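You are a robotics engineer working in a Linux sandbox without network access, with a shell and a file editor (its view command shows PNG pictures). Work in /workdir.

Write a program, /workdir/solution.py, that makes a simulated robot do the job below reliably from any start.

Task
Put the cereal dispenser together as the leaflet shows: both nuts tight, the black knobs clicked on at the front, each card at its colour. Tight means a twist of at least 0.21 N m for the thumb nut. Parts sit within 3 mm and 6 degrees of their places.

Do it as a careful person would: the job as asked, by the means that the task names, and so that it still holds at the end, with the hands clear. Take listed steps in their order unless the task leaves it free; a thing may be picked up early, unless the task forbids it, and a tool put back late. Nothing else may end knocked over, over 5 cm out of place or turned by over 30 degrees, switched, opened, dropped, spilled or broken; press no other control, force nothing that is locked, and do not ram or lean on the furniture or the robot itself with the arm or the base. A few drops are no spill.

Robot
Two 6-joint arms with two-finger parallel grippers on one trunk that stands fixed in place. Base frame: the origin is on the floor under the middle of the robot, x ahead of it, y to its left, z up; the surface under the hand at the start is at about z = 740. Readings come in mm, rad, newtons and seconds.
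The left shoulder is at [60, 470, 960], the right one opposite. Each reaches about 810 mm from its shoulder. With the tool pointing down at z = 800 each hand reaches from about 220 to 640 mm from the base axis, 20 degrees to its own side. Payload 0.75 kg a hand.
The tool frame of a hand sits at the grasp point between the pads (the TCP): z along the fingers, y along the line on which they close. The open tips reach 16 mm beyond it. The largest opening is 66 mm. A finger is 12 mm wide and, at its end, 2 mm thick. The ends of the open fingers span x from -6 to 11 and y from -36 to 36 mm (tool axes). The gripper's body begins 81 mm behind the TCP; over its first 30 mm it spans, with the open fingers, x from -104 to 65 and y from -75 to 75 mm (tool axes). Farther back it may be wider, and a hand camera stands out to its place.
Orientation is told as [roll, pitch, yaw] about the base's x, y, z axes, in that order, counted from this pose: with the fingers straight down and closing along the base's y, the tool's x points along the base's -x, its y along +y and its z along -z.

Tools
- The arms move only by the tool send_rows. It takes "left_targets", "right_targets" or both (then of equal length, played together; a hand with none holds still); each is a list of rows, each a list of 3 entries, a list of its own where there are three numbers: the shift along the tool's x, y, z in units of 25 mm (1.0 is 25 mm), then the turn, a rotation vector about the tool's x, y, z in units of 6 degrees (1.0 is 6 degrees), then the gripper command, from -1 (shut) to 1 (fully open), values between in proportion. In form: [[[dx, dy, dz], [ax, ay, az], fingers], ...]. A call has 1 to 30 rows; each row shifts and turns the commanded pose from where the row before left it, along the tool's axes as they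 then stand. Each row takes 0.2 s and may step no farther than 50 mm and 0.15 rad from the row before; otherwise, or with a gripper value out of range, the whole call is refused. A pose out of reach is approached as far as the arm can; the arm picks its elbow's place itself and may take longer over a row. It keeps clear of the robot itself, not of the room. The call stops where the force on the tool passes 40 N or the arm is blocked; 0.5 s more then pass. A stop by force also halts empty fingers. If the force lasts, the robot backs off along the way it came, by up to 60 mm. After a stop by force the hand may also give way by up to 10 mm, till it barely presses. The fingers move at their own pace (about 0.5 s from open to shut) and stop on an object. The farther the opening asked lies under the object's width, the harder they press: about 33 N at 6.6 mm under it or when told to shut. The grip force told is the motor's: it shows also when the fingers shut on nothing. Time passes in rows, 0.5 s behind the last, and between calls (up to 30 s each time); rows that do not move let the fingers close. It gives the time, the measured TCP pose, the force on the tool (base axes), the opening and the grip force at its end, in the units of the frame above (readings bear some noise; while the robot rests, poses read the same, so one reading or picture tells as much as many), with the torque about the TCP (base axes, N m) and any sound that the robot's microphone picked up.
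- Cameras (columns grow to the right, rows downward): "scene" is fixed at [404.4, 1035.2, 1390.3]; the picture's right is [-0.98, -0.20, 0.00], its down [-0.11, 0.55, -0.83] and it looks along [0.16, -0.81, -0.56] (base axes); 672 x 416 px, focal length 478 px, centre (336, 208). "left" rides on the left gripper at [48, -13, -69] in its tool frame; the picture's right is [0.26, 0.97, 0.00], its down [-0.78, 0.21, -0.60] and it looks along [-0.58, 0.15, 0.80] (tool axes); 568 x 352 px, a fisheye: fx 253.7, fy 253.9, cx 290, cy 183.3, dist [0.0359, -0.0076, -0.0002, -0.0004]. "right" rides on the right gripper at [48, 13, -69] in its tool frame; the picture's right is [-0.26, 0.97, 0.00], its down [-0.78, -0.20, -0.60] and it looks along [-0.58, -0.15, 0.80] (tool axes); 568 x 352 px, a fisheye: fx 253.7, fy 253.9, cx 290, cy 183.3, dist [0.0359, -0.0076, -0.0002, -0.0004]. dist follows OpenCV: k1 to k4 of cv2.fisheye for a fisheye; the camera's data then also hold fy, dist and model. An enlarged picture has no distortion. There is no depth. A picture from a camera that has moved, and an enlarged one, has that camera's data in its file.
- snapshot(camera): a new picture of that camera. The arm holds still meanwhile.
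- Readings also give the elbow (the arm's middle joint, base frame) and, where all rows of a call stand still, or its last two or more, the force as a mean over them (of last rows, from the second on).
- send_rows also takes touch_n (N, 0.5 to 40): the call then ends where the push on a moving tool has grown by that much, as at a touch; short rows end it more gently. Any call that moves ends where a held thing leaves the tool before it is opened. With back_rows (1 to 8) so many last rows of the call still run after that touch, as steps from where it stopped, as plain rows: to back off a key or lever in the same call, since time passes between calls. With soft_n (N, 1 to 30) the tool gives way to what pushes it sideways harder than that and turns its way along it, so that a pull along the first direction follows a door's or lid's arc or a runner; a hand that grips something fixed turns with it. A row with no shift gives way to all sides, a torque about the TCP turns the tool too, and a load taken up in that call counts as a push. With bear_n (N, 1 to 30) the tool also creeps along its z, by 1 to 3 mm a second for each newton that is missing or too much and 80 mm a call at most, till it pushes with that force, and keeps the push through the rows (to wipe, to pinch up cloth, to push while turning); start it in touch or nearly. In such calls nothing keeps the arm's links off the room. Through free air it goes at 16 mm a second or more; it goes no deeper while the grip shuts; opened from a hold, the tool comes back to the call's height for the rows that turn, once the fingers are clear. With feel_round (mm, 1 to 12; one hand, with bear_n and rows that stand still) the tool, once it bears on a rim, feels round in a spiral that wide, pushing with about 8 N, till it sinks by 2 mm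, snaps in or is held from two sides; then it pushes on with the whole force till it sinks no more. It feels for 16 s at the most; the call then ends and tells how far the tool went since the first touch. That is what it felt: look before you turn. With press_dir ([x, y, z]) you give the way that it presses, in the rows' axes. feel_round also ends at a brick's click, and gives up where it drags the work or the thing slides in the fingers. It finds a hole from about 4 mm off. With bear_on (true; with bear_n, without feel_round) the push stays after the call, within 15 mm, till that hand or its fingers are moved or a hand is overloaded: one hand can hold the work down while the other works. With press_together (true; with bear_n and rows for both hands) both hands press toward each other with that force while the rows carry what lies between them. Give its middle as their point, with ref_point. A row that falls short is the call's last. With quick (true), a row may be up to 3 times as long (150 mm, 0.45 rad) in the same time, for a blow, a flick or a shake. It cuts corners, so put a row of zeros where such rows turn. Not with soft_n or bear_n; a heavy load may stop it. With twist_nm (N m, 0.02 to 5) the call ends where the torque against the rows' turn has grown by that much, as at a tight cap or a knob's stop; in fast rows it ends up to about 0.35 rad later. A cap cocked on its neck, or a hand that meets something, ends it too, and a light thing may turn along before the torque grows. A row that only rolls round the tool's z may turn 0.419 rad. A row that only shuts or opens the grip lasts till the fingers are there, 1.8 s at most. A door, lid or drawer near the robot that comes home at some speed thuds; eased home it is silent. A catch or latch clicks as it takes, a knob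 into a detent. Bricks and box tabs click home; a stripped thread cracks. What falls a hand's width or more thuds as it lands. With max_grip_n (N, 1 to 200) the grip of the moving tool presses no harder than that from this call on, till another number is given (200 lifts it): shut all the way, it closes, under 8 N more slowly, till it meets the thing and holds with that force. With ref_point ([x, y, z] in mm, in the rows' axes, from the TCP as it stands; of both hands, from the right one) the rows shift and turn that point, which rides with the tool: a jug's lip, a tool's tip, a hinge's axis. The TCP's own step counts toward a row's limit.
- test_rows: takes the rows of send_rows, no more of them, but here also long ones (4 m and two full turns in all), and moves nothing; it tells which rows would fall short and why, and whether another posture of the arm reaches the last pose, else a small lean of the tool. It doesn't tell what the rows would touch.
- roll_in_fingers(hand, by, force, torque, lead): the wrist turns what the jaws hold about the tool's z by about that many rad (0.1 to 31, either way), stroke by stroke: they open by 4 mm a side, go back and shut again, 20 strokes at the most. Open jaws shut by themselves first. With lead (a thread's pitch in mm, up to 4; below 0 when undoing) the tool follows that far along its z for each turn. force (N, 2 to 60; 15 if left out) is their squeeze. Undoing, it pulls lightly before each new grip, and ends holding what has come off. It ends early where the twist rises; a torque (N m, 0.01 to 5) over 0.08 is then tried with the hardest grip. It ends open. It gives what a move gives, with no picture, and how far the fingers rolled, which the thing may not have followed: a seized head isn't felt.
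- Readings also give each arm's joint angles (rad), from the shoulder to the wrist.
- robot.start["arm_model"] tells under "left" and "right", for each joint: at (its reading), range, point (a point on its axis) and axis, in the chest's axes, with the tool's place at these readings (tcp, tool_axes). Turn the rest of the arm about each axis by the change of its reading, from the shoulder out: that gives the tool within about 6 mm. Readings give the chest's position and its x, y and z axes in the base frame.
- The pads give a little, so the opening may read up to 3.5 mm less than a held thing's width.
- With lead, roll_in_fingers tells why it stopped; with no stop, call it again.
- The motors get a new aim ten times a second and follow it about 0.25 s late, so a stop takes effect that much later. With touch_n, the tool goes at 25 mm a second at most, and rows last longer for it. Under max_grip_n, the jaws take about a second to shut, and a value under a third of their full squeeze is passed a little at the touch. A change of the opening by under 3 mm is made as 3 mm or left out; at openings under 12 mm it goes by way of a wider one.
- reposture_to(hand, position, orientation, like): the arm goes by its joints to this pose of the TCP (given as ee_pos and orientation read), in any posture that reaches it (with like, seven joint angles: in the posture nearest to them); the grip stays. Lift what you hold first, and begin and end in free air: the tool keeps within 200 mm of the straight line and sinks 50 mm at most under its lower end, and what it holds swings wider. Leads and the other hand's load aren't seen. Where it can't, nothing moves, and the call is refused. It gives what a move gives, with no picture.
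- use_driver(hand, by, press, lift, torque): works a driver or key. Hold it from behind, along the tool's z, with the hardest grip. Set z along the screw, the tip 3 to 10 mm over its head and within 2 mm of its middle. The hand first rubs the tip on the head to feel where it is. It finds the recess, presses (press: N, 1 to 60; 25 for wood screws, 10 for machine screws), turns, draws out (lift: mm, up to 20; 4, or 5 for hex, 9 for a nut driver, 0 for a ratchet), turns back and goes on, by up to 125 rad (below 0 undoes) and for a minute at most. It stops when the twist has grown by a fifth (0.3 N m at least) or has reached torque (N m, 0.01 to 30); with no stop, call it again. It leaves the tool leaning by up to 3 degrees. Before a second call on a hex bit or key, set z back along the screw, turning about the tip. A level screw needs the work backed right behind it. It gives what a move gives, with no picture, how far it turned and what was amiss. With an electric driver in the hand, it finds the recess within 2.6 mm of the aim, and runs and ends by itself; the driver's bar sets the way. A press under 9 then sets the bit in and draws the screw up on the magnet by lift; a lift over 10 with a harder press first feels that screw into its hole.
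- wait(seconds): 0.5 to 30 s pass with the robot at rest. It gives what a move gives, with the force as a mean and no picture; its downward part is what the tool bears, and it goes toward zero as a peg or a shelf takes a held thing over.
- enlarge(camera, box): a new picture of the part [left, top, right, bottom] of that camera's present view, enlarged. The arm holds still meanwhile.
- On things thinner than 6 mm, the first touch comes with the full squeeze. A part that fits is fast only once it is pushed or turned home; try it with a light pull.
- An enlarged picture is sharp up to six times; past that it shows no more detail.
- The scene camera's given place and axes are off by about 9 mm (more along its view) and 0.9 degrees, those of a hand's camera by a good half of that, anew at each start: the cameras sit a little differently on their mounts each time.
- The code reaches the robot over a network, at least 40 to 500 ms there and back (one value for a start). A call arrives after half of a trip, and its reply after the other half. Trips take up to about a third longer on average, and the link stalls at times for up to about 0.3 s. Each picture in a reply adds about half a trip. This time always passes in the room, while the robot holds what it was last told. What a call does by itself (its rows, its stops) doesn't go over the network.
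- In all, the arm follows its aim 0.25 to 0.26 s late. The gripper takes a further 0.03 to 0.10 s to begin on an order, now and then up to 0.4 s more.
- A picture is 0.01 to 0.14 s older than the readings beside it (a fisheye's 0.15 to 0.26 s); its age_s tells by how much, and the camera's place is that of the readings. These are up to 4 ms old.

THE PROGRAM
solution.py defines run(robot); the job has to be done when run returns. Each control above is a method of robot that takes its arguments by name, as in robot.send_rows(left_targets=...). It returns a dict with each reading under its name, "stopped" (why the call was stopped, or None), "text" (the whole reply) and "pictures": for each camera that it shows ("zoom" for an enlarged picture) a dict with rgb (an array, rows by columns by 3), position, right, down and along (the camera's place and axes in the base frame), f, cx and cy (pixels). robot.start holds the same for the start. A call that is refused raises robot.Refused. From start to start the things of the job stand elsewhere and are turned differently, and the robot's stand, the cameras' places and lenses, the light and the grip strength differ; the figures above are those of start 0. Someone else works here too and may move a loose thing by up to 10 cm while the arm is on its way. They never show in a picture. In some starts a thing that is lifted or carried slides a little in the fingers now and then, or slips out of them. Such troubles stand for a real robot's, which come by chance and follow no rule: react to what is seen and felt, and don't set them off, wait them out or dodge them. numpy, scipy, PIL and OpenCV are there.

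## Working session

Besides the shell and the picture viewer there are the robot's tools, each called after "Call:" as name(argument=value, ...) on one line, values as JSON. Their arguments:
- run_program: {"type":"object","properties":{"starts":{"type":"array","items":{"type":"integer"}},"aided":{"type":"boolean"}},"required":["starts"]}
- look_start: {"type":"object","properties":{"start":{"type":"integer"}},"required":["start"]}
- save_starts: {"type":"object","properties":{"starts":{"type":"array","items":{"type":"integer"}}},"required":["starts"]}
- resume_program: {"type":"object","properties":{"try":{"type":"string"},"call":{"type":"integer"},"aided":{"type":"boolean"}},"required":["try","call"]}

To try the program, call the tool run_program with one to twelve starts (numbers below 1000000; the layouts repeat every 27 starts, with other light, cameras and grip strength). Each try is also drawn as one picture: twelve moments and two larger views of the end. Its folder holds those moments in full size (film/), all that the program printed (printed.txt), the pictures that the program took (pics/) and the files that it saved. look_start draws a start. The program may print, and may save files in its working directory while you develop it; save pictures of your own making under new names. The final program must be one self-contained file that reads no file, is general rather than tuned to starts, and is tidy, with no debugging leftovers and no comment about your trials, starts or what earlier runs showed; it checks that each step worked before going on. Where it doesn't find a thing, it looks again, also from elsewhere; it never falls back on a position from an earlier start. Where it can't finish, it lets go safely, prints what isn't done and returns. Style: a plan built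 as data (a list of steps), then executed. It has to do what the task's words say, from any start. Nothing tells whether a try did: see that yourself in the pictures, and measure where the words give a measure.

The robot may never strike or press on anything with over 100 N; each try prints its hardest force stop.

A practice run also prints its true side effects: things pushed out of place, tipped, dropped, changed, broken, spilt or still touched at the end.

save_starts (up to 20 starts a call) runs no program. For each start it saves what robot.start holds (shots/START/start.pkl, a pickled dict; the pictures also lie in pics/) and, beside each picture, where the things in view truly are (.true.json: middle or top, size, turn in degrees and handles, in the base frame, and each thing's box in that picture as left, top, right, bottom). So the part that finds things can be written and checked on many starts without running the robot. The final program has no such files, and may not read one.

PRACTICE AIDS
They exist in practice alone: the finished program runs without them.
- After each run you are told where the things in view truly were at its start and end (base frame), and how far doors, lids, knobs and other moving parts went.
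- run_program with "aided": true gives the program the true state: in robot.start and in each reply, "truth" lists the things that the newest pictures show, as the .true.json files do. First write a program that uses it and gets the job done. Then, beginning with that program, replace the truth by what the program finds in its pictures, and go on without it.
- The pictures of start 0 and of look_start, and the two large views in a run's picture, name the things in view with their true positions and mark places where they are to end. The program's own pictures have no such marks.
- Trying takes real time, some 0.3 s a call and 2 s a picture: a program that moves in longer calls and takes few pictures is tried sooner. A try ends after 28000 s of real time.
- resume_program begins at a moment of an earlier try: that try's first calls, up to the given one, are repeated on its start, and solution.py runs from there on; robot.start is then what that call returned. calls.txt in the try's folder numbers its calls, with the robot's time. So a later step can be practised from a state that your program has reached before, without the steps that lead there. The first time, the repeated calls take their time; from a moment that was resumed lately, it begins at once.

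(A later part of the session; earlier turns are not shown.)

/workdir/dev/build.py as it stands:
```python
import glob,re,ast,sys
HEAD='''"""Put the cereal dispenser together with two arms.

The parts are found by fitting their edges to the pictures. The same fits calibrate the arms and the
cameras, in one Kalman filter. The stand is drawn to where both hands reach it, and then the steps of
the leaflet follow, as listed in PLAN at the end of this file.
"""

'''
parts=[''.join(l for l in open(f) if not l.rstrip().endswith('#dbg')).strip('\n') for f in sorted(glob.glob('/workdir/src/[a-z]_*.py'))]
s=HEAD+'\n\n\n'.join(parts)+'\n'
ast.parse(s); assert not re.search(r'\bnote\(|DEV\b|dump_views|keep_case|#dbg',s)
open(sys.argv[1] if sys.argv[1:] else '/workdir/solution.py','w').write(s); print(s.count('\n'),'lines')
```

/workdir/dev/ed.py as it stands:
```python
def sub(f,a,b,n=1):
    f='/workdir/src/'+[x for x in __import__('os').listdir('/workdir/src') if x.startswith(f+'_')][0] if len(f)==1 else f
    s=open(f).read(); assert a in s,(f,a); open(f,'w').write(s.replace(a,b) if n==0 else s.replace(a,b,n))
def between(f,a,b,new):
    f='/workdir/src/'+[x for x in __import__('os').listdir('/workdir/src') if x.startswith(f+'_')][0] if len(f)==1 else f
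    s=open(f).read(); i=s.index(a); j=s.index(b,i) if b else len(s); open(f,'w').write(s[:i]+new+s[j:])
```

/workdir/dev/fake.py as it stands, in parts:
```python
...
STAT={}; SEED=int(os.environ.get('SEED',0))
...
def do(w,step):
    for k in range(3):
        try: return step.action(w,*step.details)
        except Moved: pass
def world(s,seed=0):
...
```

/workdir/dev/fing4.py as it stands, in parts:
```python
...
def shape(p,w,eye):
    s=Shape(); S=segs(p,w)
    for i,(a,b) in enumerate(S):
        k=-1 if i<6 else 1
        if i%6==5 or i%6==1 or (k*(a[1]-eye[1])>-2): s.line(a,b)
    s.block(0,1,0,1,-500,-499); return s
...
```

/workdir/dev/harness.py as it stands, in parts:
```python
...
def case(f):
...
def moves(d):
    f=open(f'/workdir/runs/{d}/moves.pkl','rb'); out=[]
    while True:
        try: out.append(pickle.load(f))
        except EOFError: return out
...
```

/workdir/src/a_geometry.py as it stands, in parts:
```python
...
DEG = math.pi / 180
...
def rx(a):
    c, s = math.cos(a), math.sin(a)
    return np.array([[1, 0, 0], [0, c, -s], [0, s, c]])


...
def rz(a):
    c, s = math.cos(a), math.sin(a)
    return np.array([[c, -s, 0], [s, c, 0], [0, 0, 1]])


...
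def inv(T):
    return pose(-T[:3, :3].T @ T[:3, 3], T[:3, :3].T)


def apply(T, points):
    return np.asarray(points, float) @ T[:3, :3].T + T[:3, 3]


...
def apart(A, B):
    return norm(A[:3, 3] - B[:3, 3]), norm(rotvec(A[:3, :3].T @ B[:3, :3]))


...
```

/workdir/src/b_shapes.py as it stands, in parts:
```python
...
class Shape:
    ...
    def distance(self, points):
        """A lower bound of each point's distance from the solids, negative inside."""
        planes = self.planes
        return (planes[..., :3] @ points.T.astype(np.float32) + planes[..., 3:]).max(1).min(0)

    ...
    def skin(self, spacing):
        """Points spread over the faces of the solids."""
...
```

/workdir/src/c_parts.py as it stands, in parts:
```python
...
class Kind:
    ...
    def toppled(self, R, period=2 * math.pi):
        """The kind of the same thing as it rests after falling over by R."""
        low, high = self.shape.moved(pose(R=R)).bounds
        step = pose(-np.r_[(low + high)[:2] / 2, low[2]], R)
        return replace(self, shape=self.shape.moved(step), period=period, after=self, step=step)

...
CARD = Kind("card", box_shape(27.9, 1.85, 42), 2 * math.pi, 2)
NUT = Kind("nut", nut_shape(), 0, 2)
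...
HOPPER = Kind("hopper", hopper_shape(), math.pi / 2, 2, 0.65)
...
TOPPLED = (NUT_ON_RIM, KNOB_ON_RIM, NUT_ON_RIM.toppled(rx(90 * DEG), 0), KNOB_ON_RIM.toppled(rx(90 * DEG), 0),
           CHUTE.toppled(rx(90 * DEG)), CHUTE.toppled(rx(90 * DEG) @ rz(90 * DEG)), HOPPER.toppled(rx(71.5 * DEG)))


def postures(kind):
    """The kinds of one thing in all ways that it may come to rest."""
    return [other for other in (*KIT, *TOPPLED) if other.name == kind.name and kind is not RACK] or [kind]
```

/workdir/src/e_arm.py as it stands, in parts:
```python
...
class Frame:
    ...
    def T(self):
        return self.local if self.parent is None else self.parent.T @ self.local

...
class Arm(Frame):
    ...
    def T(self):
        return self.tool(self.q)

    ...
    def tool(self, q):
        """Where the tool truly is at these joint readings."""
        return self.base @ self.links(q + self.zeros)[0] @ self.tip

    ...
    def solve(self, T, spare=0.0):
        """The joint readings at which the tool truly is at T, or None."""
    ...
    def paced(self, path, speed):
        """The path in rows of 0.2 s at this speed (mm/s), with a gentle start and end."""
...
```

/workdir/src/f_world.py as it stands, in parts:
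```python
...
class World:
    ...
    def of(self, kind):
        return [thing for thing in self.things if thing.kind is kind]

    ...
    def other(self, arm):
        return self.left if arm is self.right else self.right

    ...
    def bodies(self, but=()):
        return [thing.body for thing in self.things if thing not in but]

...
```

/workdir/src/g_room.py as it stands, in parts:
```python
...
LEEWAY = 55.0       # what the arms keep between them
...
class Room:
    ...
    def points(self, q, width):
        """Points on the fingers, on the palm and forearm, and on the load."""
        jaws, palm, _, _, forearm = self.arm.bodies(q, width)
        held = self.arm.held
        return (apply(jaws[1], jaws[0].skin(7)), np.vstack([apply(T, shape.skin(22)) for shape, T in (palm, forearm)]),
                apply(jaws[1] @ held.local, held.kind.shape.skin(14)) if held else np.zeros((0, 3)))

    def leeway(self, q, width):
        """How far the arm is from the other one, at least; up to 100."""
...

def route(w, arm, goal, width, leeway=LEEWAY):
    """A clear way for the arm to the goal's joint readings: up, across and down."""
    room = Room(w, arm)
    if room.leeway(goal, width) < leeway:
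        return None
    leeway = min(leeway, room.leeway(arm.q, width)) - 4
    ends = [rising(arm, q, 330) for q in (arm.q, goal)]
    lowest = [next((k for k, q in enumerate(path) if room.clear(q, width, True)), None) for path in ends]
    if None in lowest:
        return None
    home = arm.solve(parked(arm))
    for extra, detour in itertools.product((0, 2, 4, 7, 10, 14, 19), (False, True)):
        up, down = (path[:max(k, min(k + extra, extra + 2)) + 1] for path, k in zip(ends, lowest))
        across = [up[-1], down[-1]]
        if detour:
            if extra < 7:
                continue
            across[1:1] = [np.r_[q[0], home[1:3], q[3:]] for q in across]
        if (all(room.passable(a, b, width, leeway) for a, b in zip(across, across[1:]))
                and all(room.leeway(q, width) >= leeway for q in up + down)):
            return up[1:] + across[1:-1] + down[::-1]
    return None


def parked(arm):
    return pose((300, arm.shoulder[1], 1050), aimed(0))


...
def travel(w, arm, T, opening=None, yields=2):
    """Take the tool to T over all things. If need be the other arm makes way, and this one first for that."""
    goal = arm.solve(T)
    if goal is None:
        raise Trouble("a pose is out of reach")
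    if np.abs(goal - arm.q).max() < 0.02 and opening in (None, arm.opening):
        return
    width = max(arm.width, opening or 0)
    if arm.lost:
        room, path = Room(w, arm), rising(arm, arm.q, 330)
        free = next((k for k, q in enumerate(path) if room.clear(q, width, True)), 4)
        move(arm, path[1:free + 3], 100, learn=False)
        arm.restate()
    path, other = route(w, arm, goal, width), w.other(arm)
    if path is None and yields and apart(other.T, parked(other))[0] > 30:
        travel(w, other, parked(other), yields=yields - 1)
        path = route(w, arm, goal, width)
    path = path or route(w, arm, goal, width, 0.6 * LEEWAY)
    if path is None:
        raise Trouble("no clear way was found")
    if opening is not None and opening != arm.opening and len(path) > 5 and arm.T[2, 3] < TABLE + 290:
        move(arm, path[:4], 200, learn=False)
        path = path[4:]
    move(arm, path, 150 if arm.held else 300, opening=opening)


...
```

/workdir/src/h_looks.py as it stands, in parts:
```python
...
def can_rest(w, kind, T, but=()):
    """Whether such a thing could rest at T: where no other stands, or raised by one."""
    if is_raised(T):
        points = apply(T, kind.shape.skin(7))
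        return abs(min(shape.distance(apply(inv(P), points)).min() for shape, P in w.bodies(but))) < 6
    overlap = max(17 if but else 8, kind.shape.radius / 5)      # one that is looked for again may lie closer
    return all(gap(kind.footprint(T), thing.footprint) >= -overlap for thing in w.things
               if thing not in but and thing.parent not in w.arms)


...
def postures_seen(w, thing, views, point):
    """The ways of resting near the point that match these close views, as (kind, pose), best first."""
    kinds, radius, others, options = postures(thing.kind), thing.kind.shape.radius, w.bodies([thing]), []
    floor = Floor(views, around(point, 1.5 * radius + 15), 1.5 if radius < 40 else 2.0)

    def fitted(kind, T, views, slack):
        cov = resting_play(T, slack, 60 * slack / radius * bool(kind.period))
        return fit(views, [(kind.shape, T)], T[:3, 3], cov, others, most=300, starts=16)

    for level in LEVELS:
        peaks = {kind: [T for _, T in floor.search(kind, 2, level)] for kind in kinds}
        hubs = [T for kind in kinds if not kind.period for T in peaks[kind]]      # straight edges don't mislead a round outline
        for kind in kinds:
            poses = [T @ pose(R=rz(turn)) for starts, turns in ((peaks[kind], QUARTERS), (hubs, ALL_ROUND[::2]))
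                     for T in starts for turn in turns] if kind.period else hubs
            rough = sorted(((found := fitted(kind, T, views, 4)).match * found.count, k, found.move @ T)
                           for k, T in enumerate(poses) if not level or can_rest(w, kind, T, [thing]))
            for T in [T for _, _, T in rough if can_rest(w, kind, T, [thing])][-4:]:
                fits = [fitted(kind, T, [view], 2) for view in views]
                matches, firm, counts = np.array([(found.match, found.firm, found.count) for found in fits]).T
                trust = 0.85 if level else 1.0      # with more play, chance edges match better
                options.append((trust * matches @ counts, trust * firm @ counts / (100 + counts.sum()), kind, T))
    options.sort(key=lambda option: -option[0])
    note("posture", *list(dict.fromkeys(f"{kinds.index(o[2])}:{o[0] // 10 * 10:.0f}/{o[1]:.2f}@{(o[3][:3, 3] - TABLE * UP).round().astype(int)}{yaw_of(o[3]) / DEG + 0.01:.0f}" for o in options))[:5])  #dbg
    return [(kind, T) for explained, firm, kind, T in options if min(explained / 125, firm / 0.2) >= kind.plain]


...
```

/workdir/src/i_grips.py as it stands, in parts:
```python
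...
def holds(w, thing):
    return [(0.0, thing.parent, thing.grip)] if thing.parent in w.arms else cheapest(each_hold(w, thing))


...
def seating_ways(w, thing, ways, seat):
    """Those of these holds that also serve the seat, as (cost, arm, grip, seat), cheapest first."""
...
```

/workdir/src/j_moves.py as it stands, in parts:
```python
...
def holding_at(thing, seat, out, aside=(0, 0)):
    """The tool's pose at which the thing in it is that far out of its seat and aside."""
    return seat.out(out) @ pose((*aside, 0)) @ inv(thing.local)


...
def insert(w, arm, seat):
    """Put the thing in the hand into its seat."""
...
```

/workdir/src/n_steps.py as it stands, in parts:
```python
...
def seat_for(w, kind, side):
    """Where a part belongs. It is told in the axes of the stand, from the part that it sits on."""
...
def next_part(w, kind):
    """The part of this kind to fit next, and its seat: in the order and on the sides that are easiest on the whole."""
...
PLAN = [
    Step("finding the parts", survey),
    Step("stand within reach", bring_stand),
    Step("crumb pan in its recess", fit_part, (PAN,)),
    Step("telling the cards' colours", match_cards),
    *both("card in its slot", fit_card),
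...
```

View /workdir/runs/054_start115/v1423_stand.jpg

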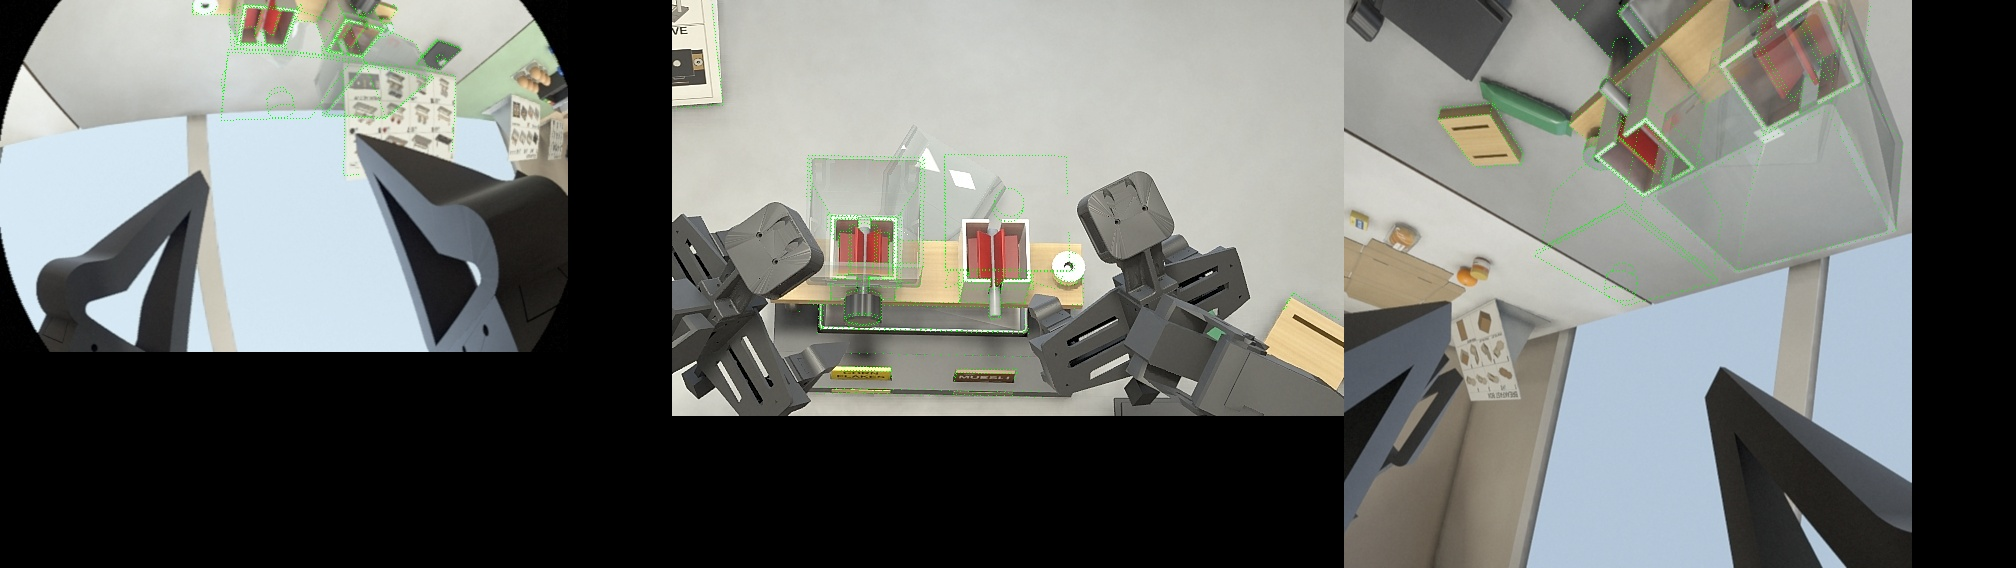

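```bash
cd /workdir && awk -F'[][ ]' '$2>=1285 && $2<=1335' runs/054_start115/log.txt | grep  "SOUND\|CALL\|see stand" | cut -c1-130; sed -n 1286,1335p runs/054_start115/calls.txt | cut -c1-70 | awk '{printf "%s; ", $0}' | tr -s ' '; ls runs/054_start115/v1[23][0-39]*
```

```text
[1285 2538s 2865w] . see stand all 0.49 0.45 [-0.2 -0.1  0.3  0.  -0.2  0.2] right 0.69 0.67/95 [ 0.4  0.1  0.   0.  -0.  -0.1] sc
[1290 2543s 2874w] . see stand all 0.42 0.42 [-0.4 -0.2  0.3 -0.   0.1  0.2] right 0.71 0.68/89 [-0.  -0.2 -0.2 -0.   0.  -0.1] sc
[1334 2624s 2957w] . see stand all 0.36 0.31 [ 0.2 -0.2 -0.3  0.1 -0.1  0.1] left 0.00 0.00/0 [0. 0. 0. 0. 0. 0.] sceneZ 0.64 0.62
1286 2540.6 s send_rows; 1287 2542.7 s send_rows; 1288 2542.9 s snapshot; 1289 2543.3 s enlarge; 1290 2543.6 s enlarge; 1291 2550.5 s send_rows; 1292 2550.8 s snapshot; 1293 2551.1 s snapshot; 1294 2553.1 s send_rows; 1295 2554.6 s send_rows; 1296 2555.9 s send_rows; 1297 2557.8 s send_rows; 1298 2559.4 s send_rows; 1299 2560.7 s send_rows; 1300 2561.9 s send_rows; 1301 2563.8 s send_rows; 1302 2564.1 s snapshot; 1303 2569.8 s send_rows; 1304 2572.8 s send_rows; 1305 2575.6 s wait; 1306 2576.9 s send_rows; 1307 2577.1 s snapshot; 1308 2577.4 s snapshot; 1309 2578.8 s wait; 1310 2580.0 s send_rows; 1311 2581.2 s wait; 1312 2586.8 s send_rows; 1313 2587.0 s enlarge; 1314 2592.3 s send_rows; 1315 2592.6 s enlarge; 1316 2598.3 s send_rows; 1317 2598.5 s snapshot; 1318 2598.9 s snapshot; 1319 2599.2 s enlarge; 1320 2601.3 s send_rows; 1321 2602.8 s send_rows; 1322 2604.3 s send_rows; 1323 2606.3 s send_rows; 1324 2607.8 s send_rows; 1325 2609.1 s send_rows; 1326 2610.2 s send_rows; 1327 2612.2 s send_rows; 1328 2612.5 s snapshot; 1329 2612.8 s enlarge; 1330 2618.5 s send_rows; 1331 2623.7 s send_rows; 1332 2623.9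 s snapshot; 1333 2624.2 s enlarge; 1334 2624.6 s enlarge; 1335 2627.1 s send_rows; runs/054_start115/v1200_stand.jpg
runs/054_start115/v1205_hopper.jpg
runs/054_start115/v1211_hopper.jpg
runs/054_start115/v1225_found.jpg
runs/054_start115/v1228_hopper.jpg
runs/054_start115/v1233_found.jpg
runs/054_start115/v1239_hopper.jpg
runs/054_start115/v1290_stand.jpg
runs/054_start115/v1293_hopper.jpg
runs/054_start115/v1302_hopper.jpg
runs/054_start115/v1315_found.jpg
runs/054_start115/v1319_hopper.jpg
runs/054_start115/v1329_hopper.jpg
runs/054_start115/v1334_stand.jpg
runs/054_start115/v1338_stand.jpg
runs/054_start115/v1394_lid.jpg
runs/054_start115/v1399_stand.jpg
```

```bash
cd /workdir && cat dev/show.py | head -20; python3 - <<'E'
import cv2,numpy as np
ims=[cv2.imread(f'runs/054_start115/v{n}.jpg') for n in ('1290_stand','1293_hopper','1302_hopper','1315_found','1334_stand')]
ims=[cv2.resize(i,None,fx=.6,fy=.6) for i in ims]
W=max(i.shape[1] for i in ims)
cv2.imwrite('/tmp/a.png',np.vstack([np.pad(i,((0,0),(0,W-i.shape[1]),(0,0))) for i in ims]))
E
```

```text
import numpy as np, cv2
def tile(ims,out='/tmp/a.png',cols=3,labels=None,scale=1):
    ims=[cv2.resize(i,None,fx=scale,fy=scale,interpolation=cv2.INTER_AREA if scale<1 else cv2.INTER_CUBIC) if scale!=1 else i for i in ims]
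    h=max(i.shape[0] for i in ims);w=max(i.shape[1] for i in ims);rows=(len(ims)+cols-1)//cols
    m=np.zeros((h*rows,w*cols,3),np.uint8)
    for k,i in enumerate(ims):
        if i.ndim==2: i=np.dstack([i]*3)
        y,x=k//cols*h,k%cols*w; m[y:y+i.shape[0],x:x+i.shape[1]]=i
        if labels: cv2.putText(m,str(labels[k]),(x+4,y+16),0,0.5,(0,0,0),3); cv2.putText(m,str(labels[k]),(x+4,y+16),0,0.5,(255,255,0),1)
    cv2.imwrite(out,m[:,:,::-1])
```

View /tmp/a.png

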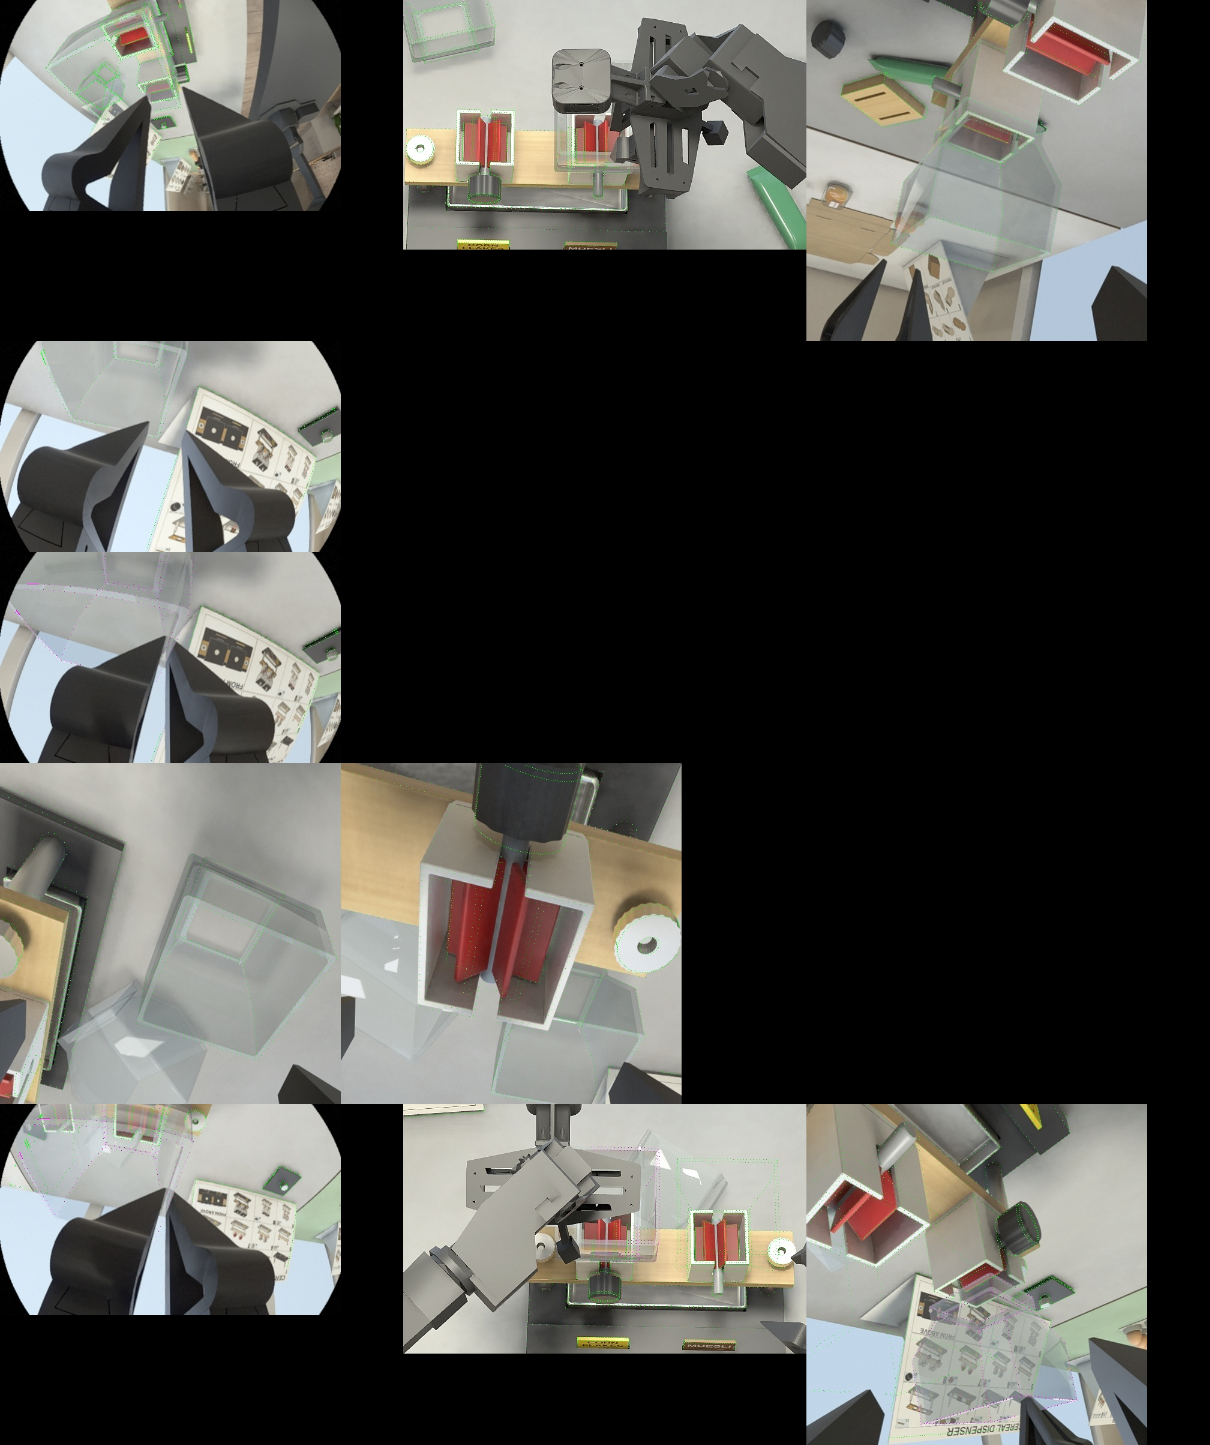

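```bash
cd /workdir && cat > solution.py <<'E'
def run(robot):
    for cam in ('scene','left','right'):
        print([(t['centre'],t['tilt']) for t in robot.snapshot(camera=cam)['truth'] if t['name']=='cereal hopper'])
E
```

```text
(no output)
```

Call:
resume_program(try="054_start115", call=1303, aided=true)

```text
start 115: the program ran to its end; ended at 2571 s after 3 calls; force stops 0; side effects: bb bar tipped; bb bar was pushed out of place; cd hopper0 is still touched; cd hopper1 was dropped, not set down; cd bridge was dropped, not set down; cd nut0 was dropped, not set down; picture: runs/055_start115/film.png
truly, at the start (base frame, mm): cereal stand middle [486.0, 124.0, 806.0], turned -87.0 degrees; crumb pan middle [284.0, 95.0, 749.0], turned -92.0 degrees; bridge board middle [361.0, 80.0, 746.0], turned -90.0 degrees; cereal chute middle [491.0, 362.0, 782.0], turned 146.0 degrees; paddle wheel middle [341.0, 282.0, 760.0], turned -91.0 degrees; cereal hopper middle [637.0, 115.0, 789.0], turned 12.0 degrees; hopper lid middle [578.0, 478.0, 756.0], turned -90.0 degrees; cereal chute middle [461.0, -115.0, 782.0], turned -94.0 degrees; paddle wheel middle [359.0, -117.0, 760.0], turned -88.0 degrees; cereal hopper middle [564.0, -120.0, 789.0], turned -81.0 degrees; hopper lid middle [529.0, -301.0, 756.0], turned -111.0 degrees; name card middle [369.0, -338.0, 766.0], turned -125.0 degrees; name card middle [408.0, -366.0, 766.0], turned -125.0 degrees; thumb nut middle [251.0, 242.0, 747.0], turned -120.0 degrees; wheel knob middle [397.0, 397.0, 751.0], turned 73.0 degrees; thumb nut middle [250.0, -57.0, 747.0], turned -86.0 degrees
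truly, at the end (base frame, mm): cereal stand middle [420.0, 18.0, 806.0], turned -93.0 degrees; crumb pan middle [439.0, 17.0, 756.0], turned -93.0 degrees; bridge board middle [440.0, 18.0, 851.0], turned -93.0 degrees; cereal chute middle [442.0, 75.0, 875.0], turned 87.0 degrees; paddle wheel middle [433.0, 76.0, 888.0], turned -93.0 degrees; cereal hopper middle [635.0, 115.0, 806.0], turned 11.0 degrees; hopper lid middle [578.0, 478.0, 756.0], turned -90.0 degrees; cereal chute middle [437.0, -40.0, 875.0], turned -93.0 degrees; paddle wheel middle [427.0, -39.0, 888.0], turned -93.0 degrees; cereal hopper middle [437.0, -40.0, 958.0], turned -3.0 degrees; hopper lid middle [529.0, -301.0, 756.0], turned -111.0 degrees; name card middle [369.0, 79.0, 769.0], turned -93.0 degrees; name card middle [363.0, -37.0, 769.0], turned -93.0 degrees; thumb nut middle [446.0, 142.0, 872.0], turned -122.0 degrees; wheel knob middle [396.0, 78.0, 888.0], turned 87.0 degrees; thumb nut middle [433.0, -108.0, 872.0], turned -120.0 degrees
[([635.0, 115.0, 806.0], 1), ([437.0, -40.0, 958.0], 0)]
[([635.0, 115.0, 806.0], 1), ([437.0, -40.0, 958.0], 0)]
[([635.0, 115.0, 806.0], 1), ([437.0, -40.0, 958.0], 0)]
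```

Call:
resume_program(try="054_start115", call=1305, aided=true)

```text
start 115: the program ran to its end; ended at 2577 s after 3 calls; force stops 0; side effects: bb bar tipped; bb bar was pushed out of place; cd hopper1 was dropped, not set down; cd bridge was dropped, not set down; cd nut0 was dropped, not set down; cd hopper0 was dropped, not set down; picture: runs/056_start115/film.png
truly, at the start (base frame, mm): cereal stand middle [486.0, 124.0, 806.0], turned -87.0 degrees; crumb pan middle [284.0, 95.0, 749.0], turned -92.0 degrees; bridge board middle [361.0, 80.0, 746.0], turned -90.0 degrees; cereal chute middle [491.0, 362.0, 782.0], turned 146.0 degrees; paddle wheel middle [341.0, 282.0, 760.0], turned -91.0 degrees; cereal hopper middle [637.0, 115.0, 789.0], turned 12.0 degrees; hopper lid middle [578.0, 478.0, 756.0], turned -90.0 degrees; cereal chute middle [461.0, -115.0, 782.0], turned -94.0 degrees; paddle wheel middle [359.0, -117.0, 760.0], turned -88.0 degrees; cereal hopper middle [564.0, -120.0, 789.0], turned -81.0 degrees; hopper lid middle [529.0, -301.0, 756.0], turned -111.0 degrees; name card middle [369.0, -338.0, 766.0], turned -125.0 degrees; name card middle [408.0, -366.0, 766.0], turned -125.0 degrees; thumb nut middle [251.0, 242.0, 747.0], turned -120.0 degrees; wheel knob middle [397.0, 397.0, 751.0], turned 73.0 degrees; thumb nut middle [250.0, -57.0, 747.0], turned -86.0 degrees
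truly, at the end (base frame, mm): cereal stand middle [420.0, 18.0, 806.0], turned -93.0 degrees; crumb pan middle [439.0, 17.0, 756.0], turned -93.0 degrees; bridge board middle [440.0, 18.0, 851.0], turned -93.0 degrees; cereal chute middle [442.0, 75.0, 875.0], turned 87.0 degrees; paddle wheel middle [431.0, 75.0, 888.0], turned -93.0 degrees; cereal hopper middle [579.0, 135.0, 789.0], turned -2.0 degrees; hopper lid middle [578.0, 478.0, 756.0], turned -90.0 degrees; cereal chute middle [437.0, -40.0, 875.0], turned -92.0 degrees; paddle wheel middle [426.0, -40.0, 888.0], turned -91.0 degrees; cereal hopper middle [536.0, 3.0, 787.0], turned -36.0 degrees; hopper lid middle [529.0, -301.0, 756.0], turned -111.0 degrees; name card middle [369.0, 79.0, 769.0], turned -93.0 degrees; name card middle [363.0, -37.0, 769.0], turned -93.0 degrees; thumb nut middle [446.0, 142.0, 872.0], turned -122.0 degrees; wheel knob middle [394.0, 77.0, 888.0], turned 87.0 degrees; thumb nut middle [433.0, -108.0, 872.0], turned -120.0 degrees
[([579.0, 135.0, 789.0], 0), ([536.0, 3.0, 787.0], 72)]
[([579.0, 135.0, 789.0], 0), ([536.0, 3.0, 787.0], 72)]
[([579.0, 135.0, 789.0], 0), ([536.0, 3.0, 787.0], 72)]
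```

```bash
cd /workdir/dev && cat > t115.py <<'E'
from harness import *
w,things,views=case('/workdir/runs/054_start115/case_1302.pkl')
ms={m['n']:m for m in moves('054_start115')}
arm=w.left; hop=[t for t in w.of(HOPPER) if t.done][0]
w.right.q=ms[1303]['q']
m=ms[1304]; print(m['side'],m['rows'],m['q0'].round(2),m['q'].round(2),m['aim'].round(2),m['force'])
def dist(q,width):
    room=Room(w,arm); return [round(float(hop.kind.shape.distance(apply(inv(hop.T),p)).min())) for p in room.points(q,width)]
print(arm.tool(m['q']).round(2))
for wd in (3,66): print(wd,dist(m['q'],wd))
seat=seat_for(w,HOPPER,-1); s=seating_ways(w,arm.held,holds(w,arm.held),seat)[0][3]
path=route(w,arm,arm.solve(holding_at(arm.held,s,s.depth+18)),3)
for q in arm.paced(np.array([arm.q,*path]),150): print(arm.tool(q)[:3,3].round(),dist(q,3),dist(q,66))
E
python3 t115.py; grep -n "def palm_shape" -A22 ../src/*.py | cut -d- -f3-
```

```text
left 11 [ 0.62  0.98  0.74 -0.45  1.11  0.96] [ 0.74  0.64  0.87 -0.42  1.31  0.88] [ 0.74  0.57  0.83 -0.42  1.32  0.87] [ 19.6 -18.    6.3]
[[  -0.86   -0.09    0.5   550.07]
 [  -0.08    1.      0.04  131.  ]
 [  -0.5    -0.01   -0.87 1011.72]
 [   0.      0.      0.      1.  ]]
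3 [76, 64, 21]
66 [58, 64, 21]
[629. 158. 855.] [113, 66, 103] [86, 66, 103]
[629. 158. 867.] [113, 61, 103] [86, 61, 103]
[629. 158. 880.] [111, 66, 103] [86, 66, 103]
[629. 158. 904.] [103, 57, 100] [78, 57, 100]
[627. 159. 934.] [93, 61, 98] [66, 61, 98]
[618. 162. 962.] [87, 67, 86] [62, 67, 86]
[597. 149. 980.] [76, 59, 59] [57, 59, 59]
[574. 139. 997.] [73, 50, 37] [60, 50, 37]
[ 550.  131. 1013.] [76, 65, 20] [58, 65, 20]
[ 525.  125. 1028.] [77, 79, 22] [54, 79, 22]
[ 498.  121. 1041.] [81, 80, 19] [59, 80, 19]
[ 470.  120. 1053.] [81, 81, 18] [63, 81, 18]
[ 447.  122. 1056.] [83, 84, 19] [65, 84, 19]
[ 447.  122. 1041.] [79, 84, 19] [59, 84, 19]
[ 447.  122. 1035.] [77, 84, 17] [54, 84, 17]
[ 447.  122. 1032.] [75, 83, 18] [53, 83, 18]
../src/e_arm.py:52:def palm_shape(sign):
    """The solids of the hand's body and its cameras, in the tool's frame."""
    s = Shape()
    s.block(-25, 25, -78, 78, -112, -81)
    s.block(-32, 32, -32, 32, -225, -112)
    s.block(-104, -30, -24, 24, -150, -81)
    s.block(34, 66, 13 * sign - 17, 13 * sign + 17, -125, -64)
    return s


def link_shapes():
    column, upper, fore = Shape(), Shape(), Shape()
    column.block(-75, 75, -75, 75, -130, 45)
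    upper.block(-35, 35, -55, 55, 0, 330)
    upper.block(-35, 95, -55, 55, 265, 335)
    fore.block(-32, 32, -50, 50, -30, 200)
    fore.block(-30, 30, -42, 42, 200, 325)
    return column, upper, fore


LINKS = link_shapes()
```

```bash
cd /workdir/dev && python3 build.py && cat > carry.py <<'E'
from fake import *
import collections,traceback
lib.note=lambda *a,**k:None
S=collections.defaultdict(list); mv=lib.move
def move(arm,path,speed,**k):
    if arm.held and speed==150:
        qs=arm.paced(np.array([arm.q,*path]),speed); P=np.array([apply(arm.tool(q)@arm.held.local,arm.held.kind.shape.middle) for q in qs])
        by='over' if any(f.name=='bring_over' for f in traceback.extract_stack()) else 'aside'
        S[arm.held.kind.name if by=='over' else 'aside'].append((len(qs),P[:,2].max(),min(P[0,0],P[-1,0])-P[:,0].min(),(P[:,0]<235).sum()))
    mv(arm,path,speed,**k)
lib.move=move
t0=time.time()
for s in map(int,sys.argv[1:]):
    w=world(s,100*SEED); STAT.pop('a',0)
    try:
        do(w,PLAN[1]); w.cards=dict(zip((-1,1),w.of(CARD)))
        for step in PLAN[2:]:
            if step.action is not match_cards: do(w,step)
    except Trouble as e: print(s,step.name,e)
for k,v in S.items():
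    v=np.array(v); print(k,len(v),'rows',np.percentile(v[:,0],[10,50,90]).round(),'z',np.percentile(v[:,1],[10,50,90]).round(),'back',np.percentile(v[:,2],[50,90]).round(),'off',int(v[:,3].sum()),'of',int(v[:,0].sum()))
print(round(time.time()-t0),STAT)
E
python3 carry.py 0 1 2 3 4 5 6 7 8 9
```

```text
3143 lines
aside 50 rows [15. 21. 34.] z [867. 906. 919.] back [0. 0.] off 4 of 1182
pan 10 rows [19. 24. 37.] z [912. 917. 937.] back [0. 0.] off 0 of 260
card 20 rows [20. 26. 34.] z [883. 907. 964.] back [0. 0.] off 0 of 528
bridge 10 rows [22. 29. 37.] z [ 924.  925. 1000.] back [0. 0.] off 0 of 294
nut 20 rows [14. 15. 16.] z [898. 922. 922.] back [0. 0.] off 0 of 312
chute 20 rows [17. 20. 28.] z [942. 962. 976.] back [0. 0.] off 0 of 426
wheel 20 rows [18. 20. 25.] z [ 955.  983. 1019.] back [0. 0.] off 0 of 429
knob 20 rows [37. 42. 54.] z [1020. 1021. 1241.] back [ 0. 59.] off 0 of 904
hopper 20 rows [18. 20. 27.] z [1008. 1024. 1087.] back [ 0. 26.] off 8 of 467
lid 20 rows [27. 30. 43.] z [1098. 1140. 1145.] back [ 27. 226.] off 14 of 626
102 {'t': 6209.0999999998085, 'a': 25}
```

```bash
cd /workdir/dev && awk -F'[][ ]' '$2>=485 && $2<=510' ../runs/054_start110/log.txt | grep "ways\|gripped\|STEP" | cut -c1-150; ls ../runs/054_start110/case_050*; cat > t110.py <<'E'
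from harness import *
w,things,views=case(sorted(glob.glob('/workdir/runs/054_start110/case_050*'))[-1])
arm=[a for a in w.arms if a.held][0]; o=w.other(arm); print(arm.side,arm.q.round(2),arm.T[:3,3].round(),o.T[:3,3].round())
t,seat=next_part(w,NUT); s=seating_ways(w,arm.held,holds(w,arm.held),seat)[0][3]
g=arm.solve(holding_at(arm.held,s,s.depth+18)); print(g.round(2))
path=route(w,arm,g,28); room=Room(w,arm)
print([(arm.tool(q)[:3,3].round().tolist(),round(room.leeway(q,28))) for q in path])
E
python3 t110.py; python3 - <<'E'
import sys; sys.path.insert(0,'/workdir/dev')
from harness import *
for m in moves('054_start110'):
    if 503<=m['n']<=507: print(m['n'],m['side'],m['rows'],m['q0'].round(2),m['q'].round(2),m['by'])
E
```

```text
[490 751s 846w] STEP 8 second thumb nut on its stud
[490 751s 846w] ways nut 58 (0.0, 'left', 0, array([445., 116.])) None
[502 769s 861w] gripped nut left tilt 0 width 26.1 of 28 25.7
../runs/054_start110/case_0505.pkl
left [ 1.14  0.66  1.52  0.    0.98 -0.07] [259.  38. 787.] [ 453. -135.  917.]
[0.74 0.64 1.1  0.   1.41 0.05]
[([259.0, 38.0, 802.0], 61), ([259.0, 38.0, 817.0], 60), ([259.0, 38.0, 832.0], 59), ([259.0, 38.0, 847.0], 58), ([259.0, 38.0, 862.0], 58), ([259.0, 38.0, 877.0], 58), ([259.0, 38.0, 892.0], 59), ([259.0, 38.0, 907.0], 58), ([259.0, 38.0, 922.0], 58), ([179.0, 209.0, 1055.0], 100), ([206.0, 334.0, 1054.0], 100), ([444.0, 115.0, 1016.0], 91), ([444.0, 115.0, 1001.0], 90), ([444.0, 115.0, 986.0], 89), ([444.0, 115.0, 971.0], 88), ([444.0, 115.0, 956.0], 87), ([444.0, 115.0, 941.0], 87), ([444.0, 115.0, 926.0], 87), ([444.0, 115.0, 911.0], 86)]
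503 left 6 [ 1.14  0.71  1.52  0.01  0.93 -0.08] [ 1.14  0.66  1.52  0.    0.98 -0.07] ['take', 'slide', 'move', 'move', 'follow']
506 left 17 [ 1.14  0.66  1.52  0.    0.98 -0.07] [ 1.1  -0.4   2.   -0.    1.37 -0.05] ['insert', 'bring_over', 'travel', 'move', 'follow']
```

```bash
cd /workdir/dev && python3 - <<'E'
from ed import *
sub('g','''def route(w, arm, goal, width, leeway=LEEWAY):''','''def route(w, arm, goal, width, leeway=LEEWAY, low=False):''')
sub('g','itertools.product((0, 2, 4, 7, 10, 14, 19), (False, True))','itertools.product((0, 2) if low else (0, 2, 4, 7, 10, 14, 19), (False, True))')
sub('g','''    path, other = route(w, arm, goal, width), w.other(arm)
    if path is None and yields and apart(other.T, parked(other))[0] > 30:
        travel(w, other, parked(other), yields=yields - 1)
        path = route(w, arm, goal, width)
    path = path or route(w, arm, goal, width, 0.6 * LEEWAY)
''','''    path, other = route(w, arm, goal, width, low=bool(arm.held)), w.other(arm)      # a load may slip, so it is kept low
    if path is None and yields and apart(other.T, parked(other))[0] > 30:
        travel(w, other, parked(other), yields=yields - 1)
    path = path or route(w, arm, goal, width) or route(w, arm, goal, width, 0.6 * LEEWAY)
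''')
E
python3 carry.py 0 1 2 3 4 5 6 7 8 9
```

```text
aside 50 rows [15. 21. 34.] z [867. 906. 919.] back [0. 0.] off 4 of 1182
pan 10 rows [19. 24. 37.] z [912. 917. 937.] back [0. 0.] off 0 of 260
card 20 rows [20. 26. 34.] z [883. 907. 964.] back [0. 0.] off 0 of 528
bridge 10 rows [22. 29. 37.] z [ 924.  925. 1000.] back [0. 0.] off 0 of 294
nut 20 rows [14. 15. 16.] z [898. 922. 922.] back [0. 0.] off 0 of 312
chute 20 rows [17. 20. 28.] z [942. 962. 976.] back [0. 0.] off 0 of 426
wheel 20 rows [18. 20. 25.] z [ 955.  983. 1019.] back [0. 0.] off 0 of 429
knob 20 rows [37. 42. 54.] z [1020. 1021. 1241.] back [ 0. 59.] off 0 of 904
hopper 20 rows [18. 20. 27.] z [1008. 1024. 1087.] back [ 0. 26.] off 8 of 467
lid 20 rows [27. 30. 43.] z [1098. 1140. 1145.] back [ 27. 226.] off 14 of 626
102 {'t': 6249.099999999805, 'a': 25}
```

```bash
cd /workdir/dev && grep -n "def is_raised" -A4 ../src/*.py | cut -d- -f3-; grep -n "def spots" -A8 ../src/*.py | cut -d- -f3-; python3 - <<'E'
from ed import *
sub('h','''    return [(kind, T) for explained, firm, kind, T in options if min(explained / 125, firm / 0.2) >= kind.plain]''',
'''    return [(kind, T) for explained, firm, kind, T in options
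            if min(explained / 125, firm / (0.3 if kind.period else 0.23)) >= kind.plain]''')
sub('h','''        points = apply(T, kind.shape.skin(7))
        return abs(min(shape.distance(apply(inv(P), points)).min() for shape, P in w.bodies(but))) < 6
''','''        points = apply(T, np.vstack([np.zeros(3), kind.shape.skin(7)]))
        gaps = np.min([shape.distance(apply(inv(P), points)) for shape, P in w.bodies(but)], 0)
        return abs(gaps.min()) < 6 and (gaps[0] < 7 or kind.shape.radius > 40)      # a small thing is borne at its middle
''')
sub('c','''CHUTE.toppled(rx(90 * DEG) @ rz(90 * DEG)), HOPPER.toppled(rx(71.5 * DEG)))''','''CHUTE.toppled(rx(90 * DEG) @ rz(90 * DEG)),
           HOPPER.toppled(rx(71.5 * DEG)), HOPPER.toppled(rx(90 * DEG)))''')
E
cat > ps.py <<'E'
from harness import *
lib.note=lambda *a,**k:print('   ',*a) if a[0] in('posture',) else None
for a in sys.argv[1:]:
    s,n,x,y=a.split(',')
    w,things,views=case(f'/workdir/runs/054_start{s}/case_{int(n):04d}.pkl')
    r=postures_seen(w,things[0],views,np.array([float(x),float(y),750]))
    print(a,[(postures(k).index(k),T[:3,3].round().tolist()) for k,T in r[:1]])
E
python3 ps.py 112,632,385,-170 111,879,530,-320 114,1085,470,60 119,656,410,-433 110,526,287,167 108,576,410,-100 2>&1 | cut -c1-200; grep "posture\|suspects" ../runs/054_start114/log.txt | tail -6 | cut -c1-250
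```

```text
../src/a_geometry.py:71:def is_raised(T):
    return T[2, 3] > TABLE + 3


def yaw_of(T):
../src/a_geometry.py:126:def spots(count, spacing=0.6):
    """Points that spread evenly and ever farther round the origin."""
    return [spacing * math.sqrt(k) * np.array([math.cos(2.4 * k), math.sin(2.4 * k)]) for k in range(count)]


def gap(a, b):
    """How far two convex polygons are apart, at least; negative if they overlap."""
    sides = np.vstack([a - np.roll(a, 1, 0), b - np.roll(b, 1, 0)])
    normals = sides[:, ::-1] * [1, -1] / norm(sides, axis=1, keepdims=True)
    posture 0:200/0.33@[ 374 -176    0]0 0:190/0.33@[ 374 -176    0]0 2:170/0.22@[ 374 -176    0]0 1:140/0.16@[ 382 -148   16]88 1:120/0.16@[ 396 -149   11]88
112,632,385,-170 [(0, [374.0, -176.0, 740.0])]
    posture 2:360/0.30@[ 535 -316   -1]-51 2:170/0.14@[ 534 -316   -1]39 2:150/0.12@[ 529 -321    0]130 2:140/0.11@[ 535 -318    0]-141 1:120/0.11@[ 526 -323    0]129
111,879,530,-320 [(2, [535.0, -316.0, 739.0])]
    posture 1:20/0.09@[450 113  13]178 1:10/0.04@[427 -27  16]6
114,1085,470,60 []
    posture 2:220/0.34@[ 414 -433    8]-8 2:170/0.18@[ 411 -452    7]173 2:110/0.12@[ 414 -447   11]-97 1:110/0.13@[ 373 -389   16]-87 2:100/0.12@[ 414 -445    0]-98
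119,656,410,-433 [(2, [414.0, -433.0, 748.0])]
    posture 0:140/0.30@[289 166   0]0 1:140/0.18@[284 130  15]-119 1:140/0.28@[292 123  13]73 1:140/0.21@[295 124  13]63 2:130/0.19@[289 166   1]0
110,526,287,167 [(0, [289.0, 166.0, 740.0])]
    posture 0:240/0.45@[402 -87  16]0 0:240/0.44@[402 -87  16]0 2:200/0.29@[401 -87  20]0 2:190/0.29@[401 -87  20]0 1:100/0.17@[400 -86  14]66
108,576,410,-100 [(0, [402.0, -87.0, 756.0])]
[990 1514s 1815w] posture 1:300/0.29@[ 479 -225    0]-125 1:100/0.09@[ 479 -225    1]56 1:70/0.03@[ 479 -224    0]147 1:50/0.03@[ 480 -223    0]-34
[1015 1560s 1865w] posture 0:360/0.34@[ 456 -272    0]0 0:360/0.34@[ 456 -272    0]90 0:360/0.35@[ 456 -272    0]-179 0:360/0.34@[ 456 -272    0]-89 1:210/0.12@[ 468 -271    0]90
[1072 1648s 1973w] posture 1:10/0.05@[472  -4  16]-176 1:10/0.02@[468  -7  14]-1
[1075 1653s 1980w] suspects [[535.0, 204.0, 750.0], [589.0, -28.0, 750.0], [291.0, 136.0, 750.0]] [[419.0, 136.0, 765.0], [571.0, 204.0, 765.0], [401.0, -94.0, 765.0]] [[-0.41, 524.58, -41.68, 810.78]]
[1080 1662s 1992w] posture 0:130/0.11@[492 177   0]60 0:130/0.11@[492 177   0]150 0:120/0.10@[492 177   1]-30 0:120/0.10@[492 177   1]-120 0:120/0.10@[484 171  15]-30
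[1085 1676s 2005w] posture 0:120/0.15@[453 -49  24]-86 0:120/0.14@[453 -47  24]-176 0:120/0.15@[454 -50  24]3 0:90/0.08@[453 -45  14]94
```

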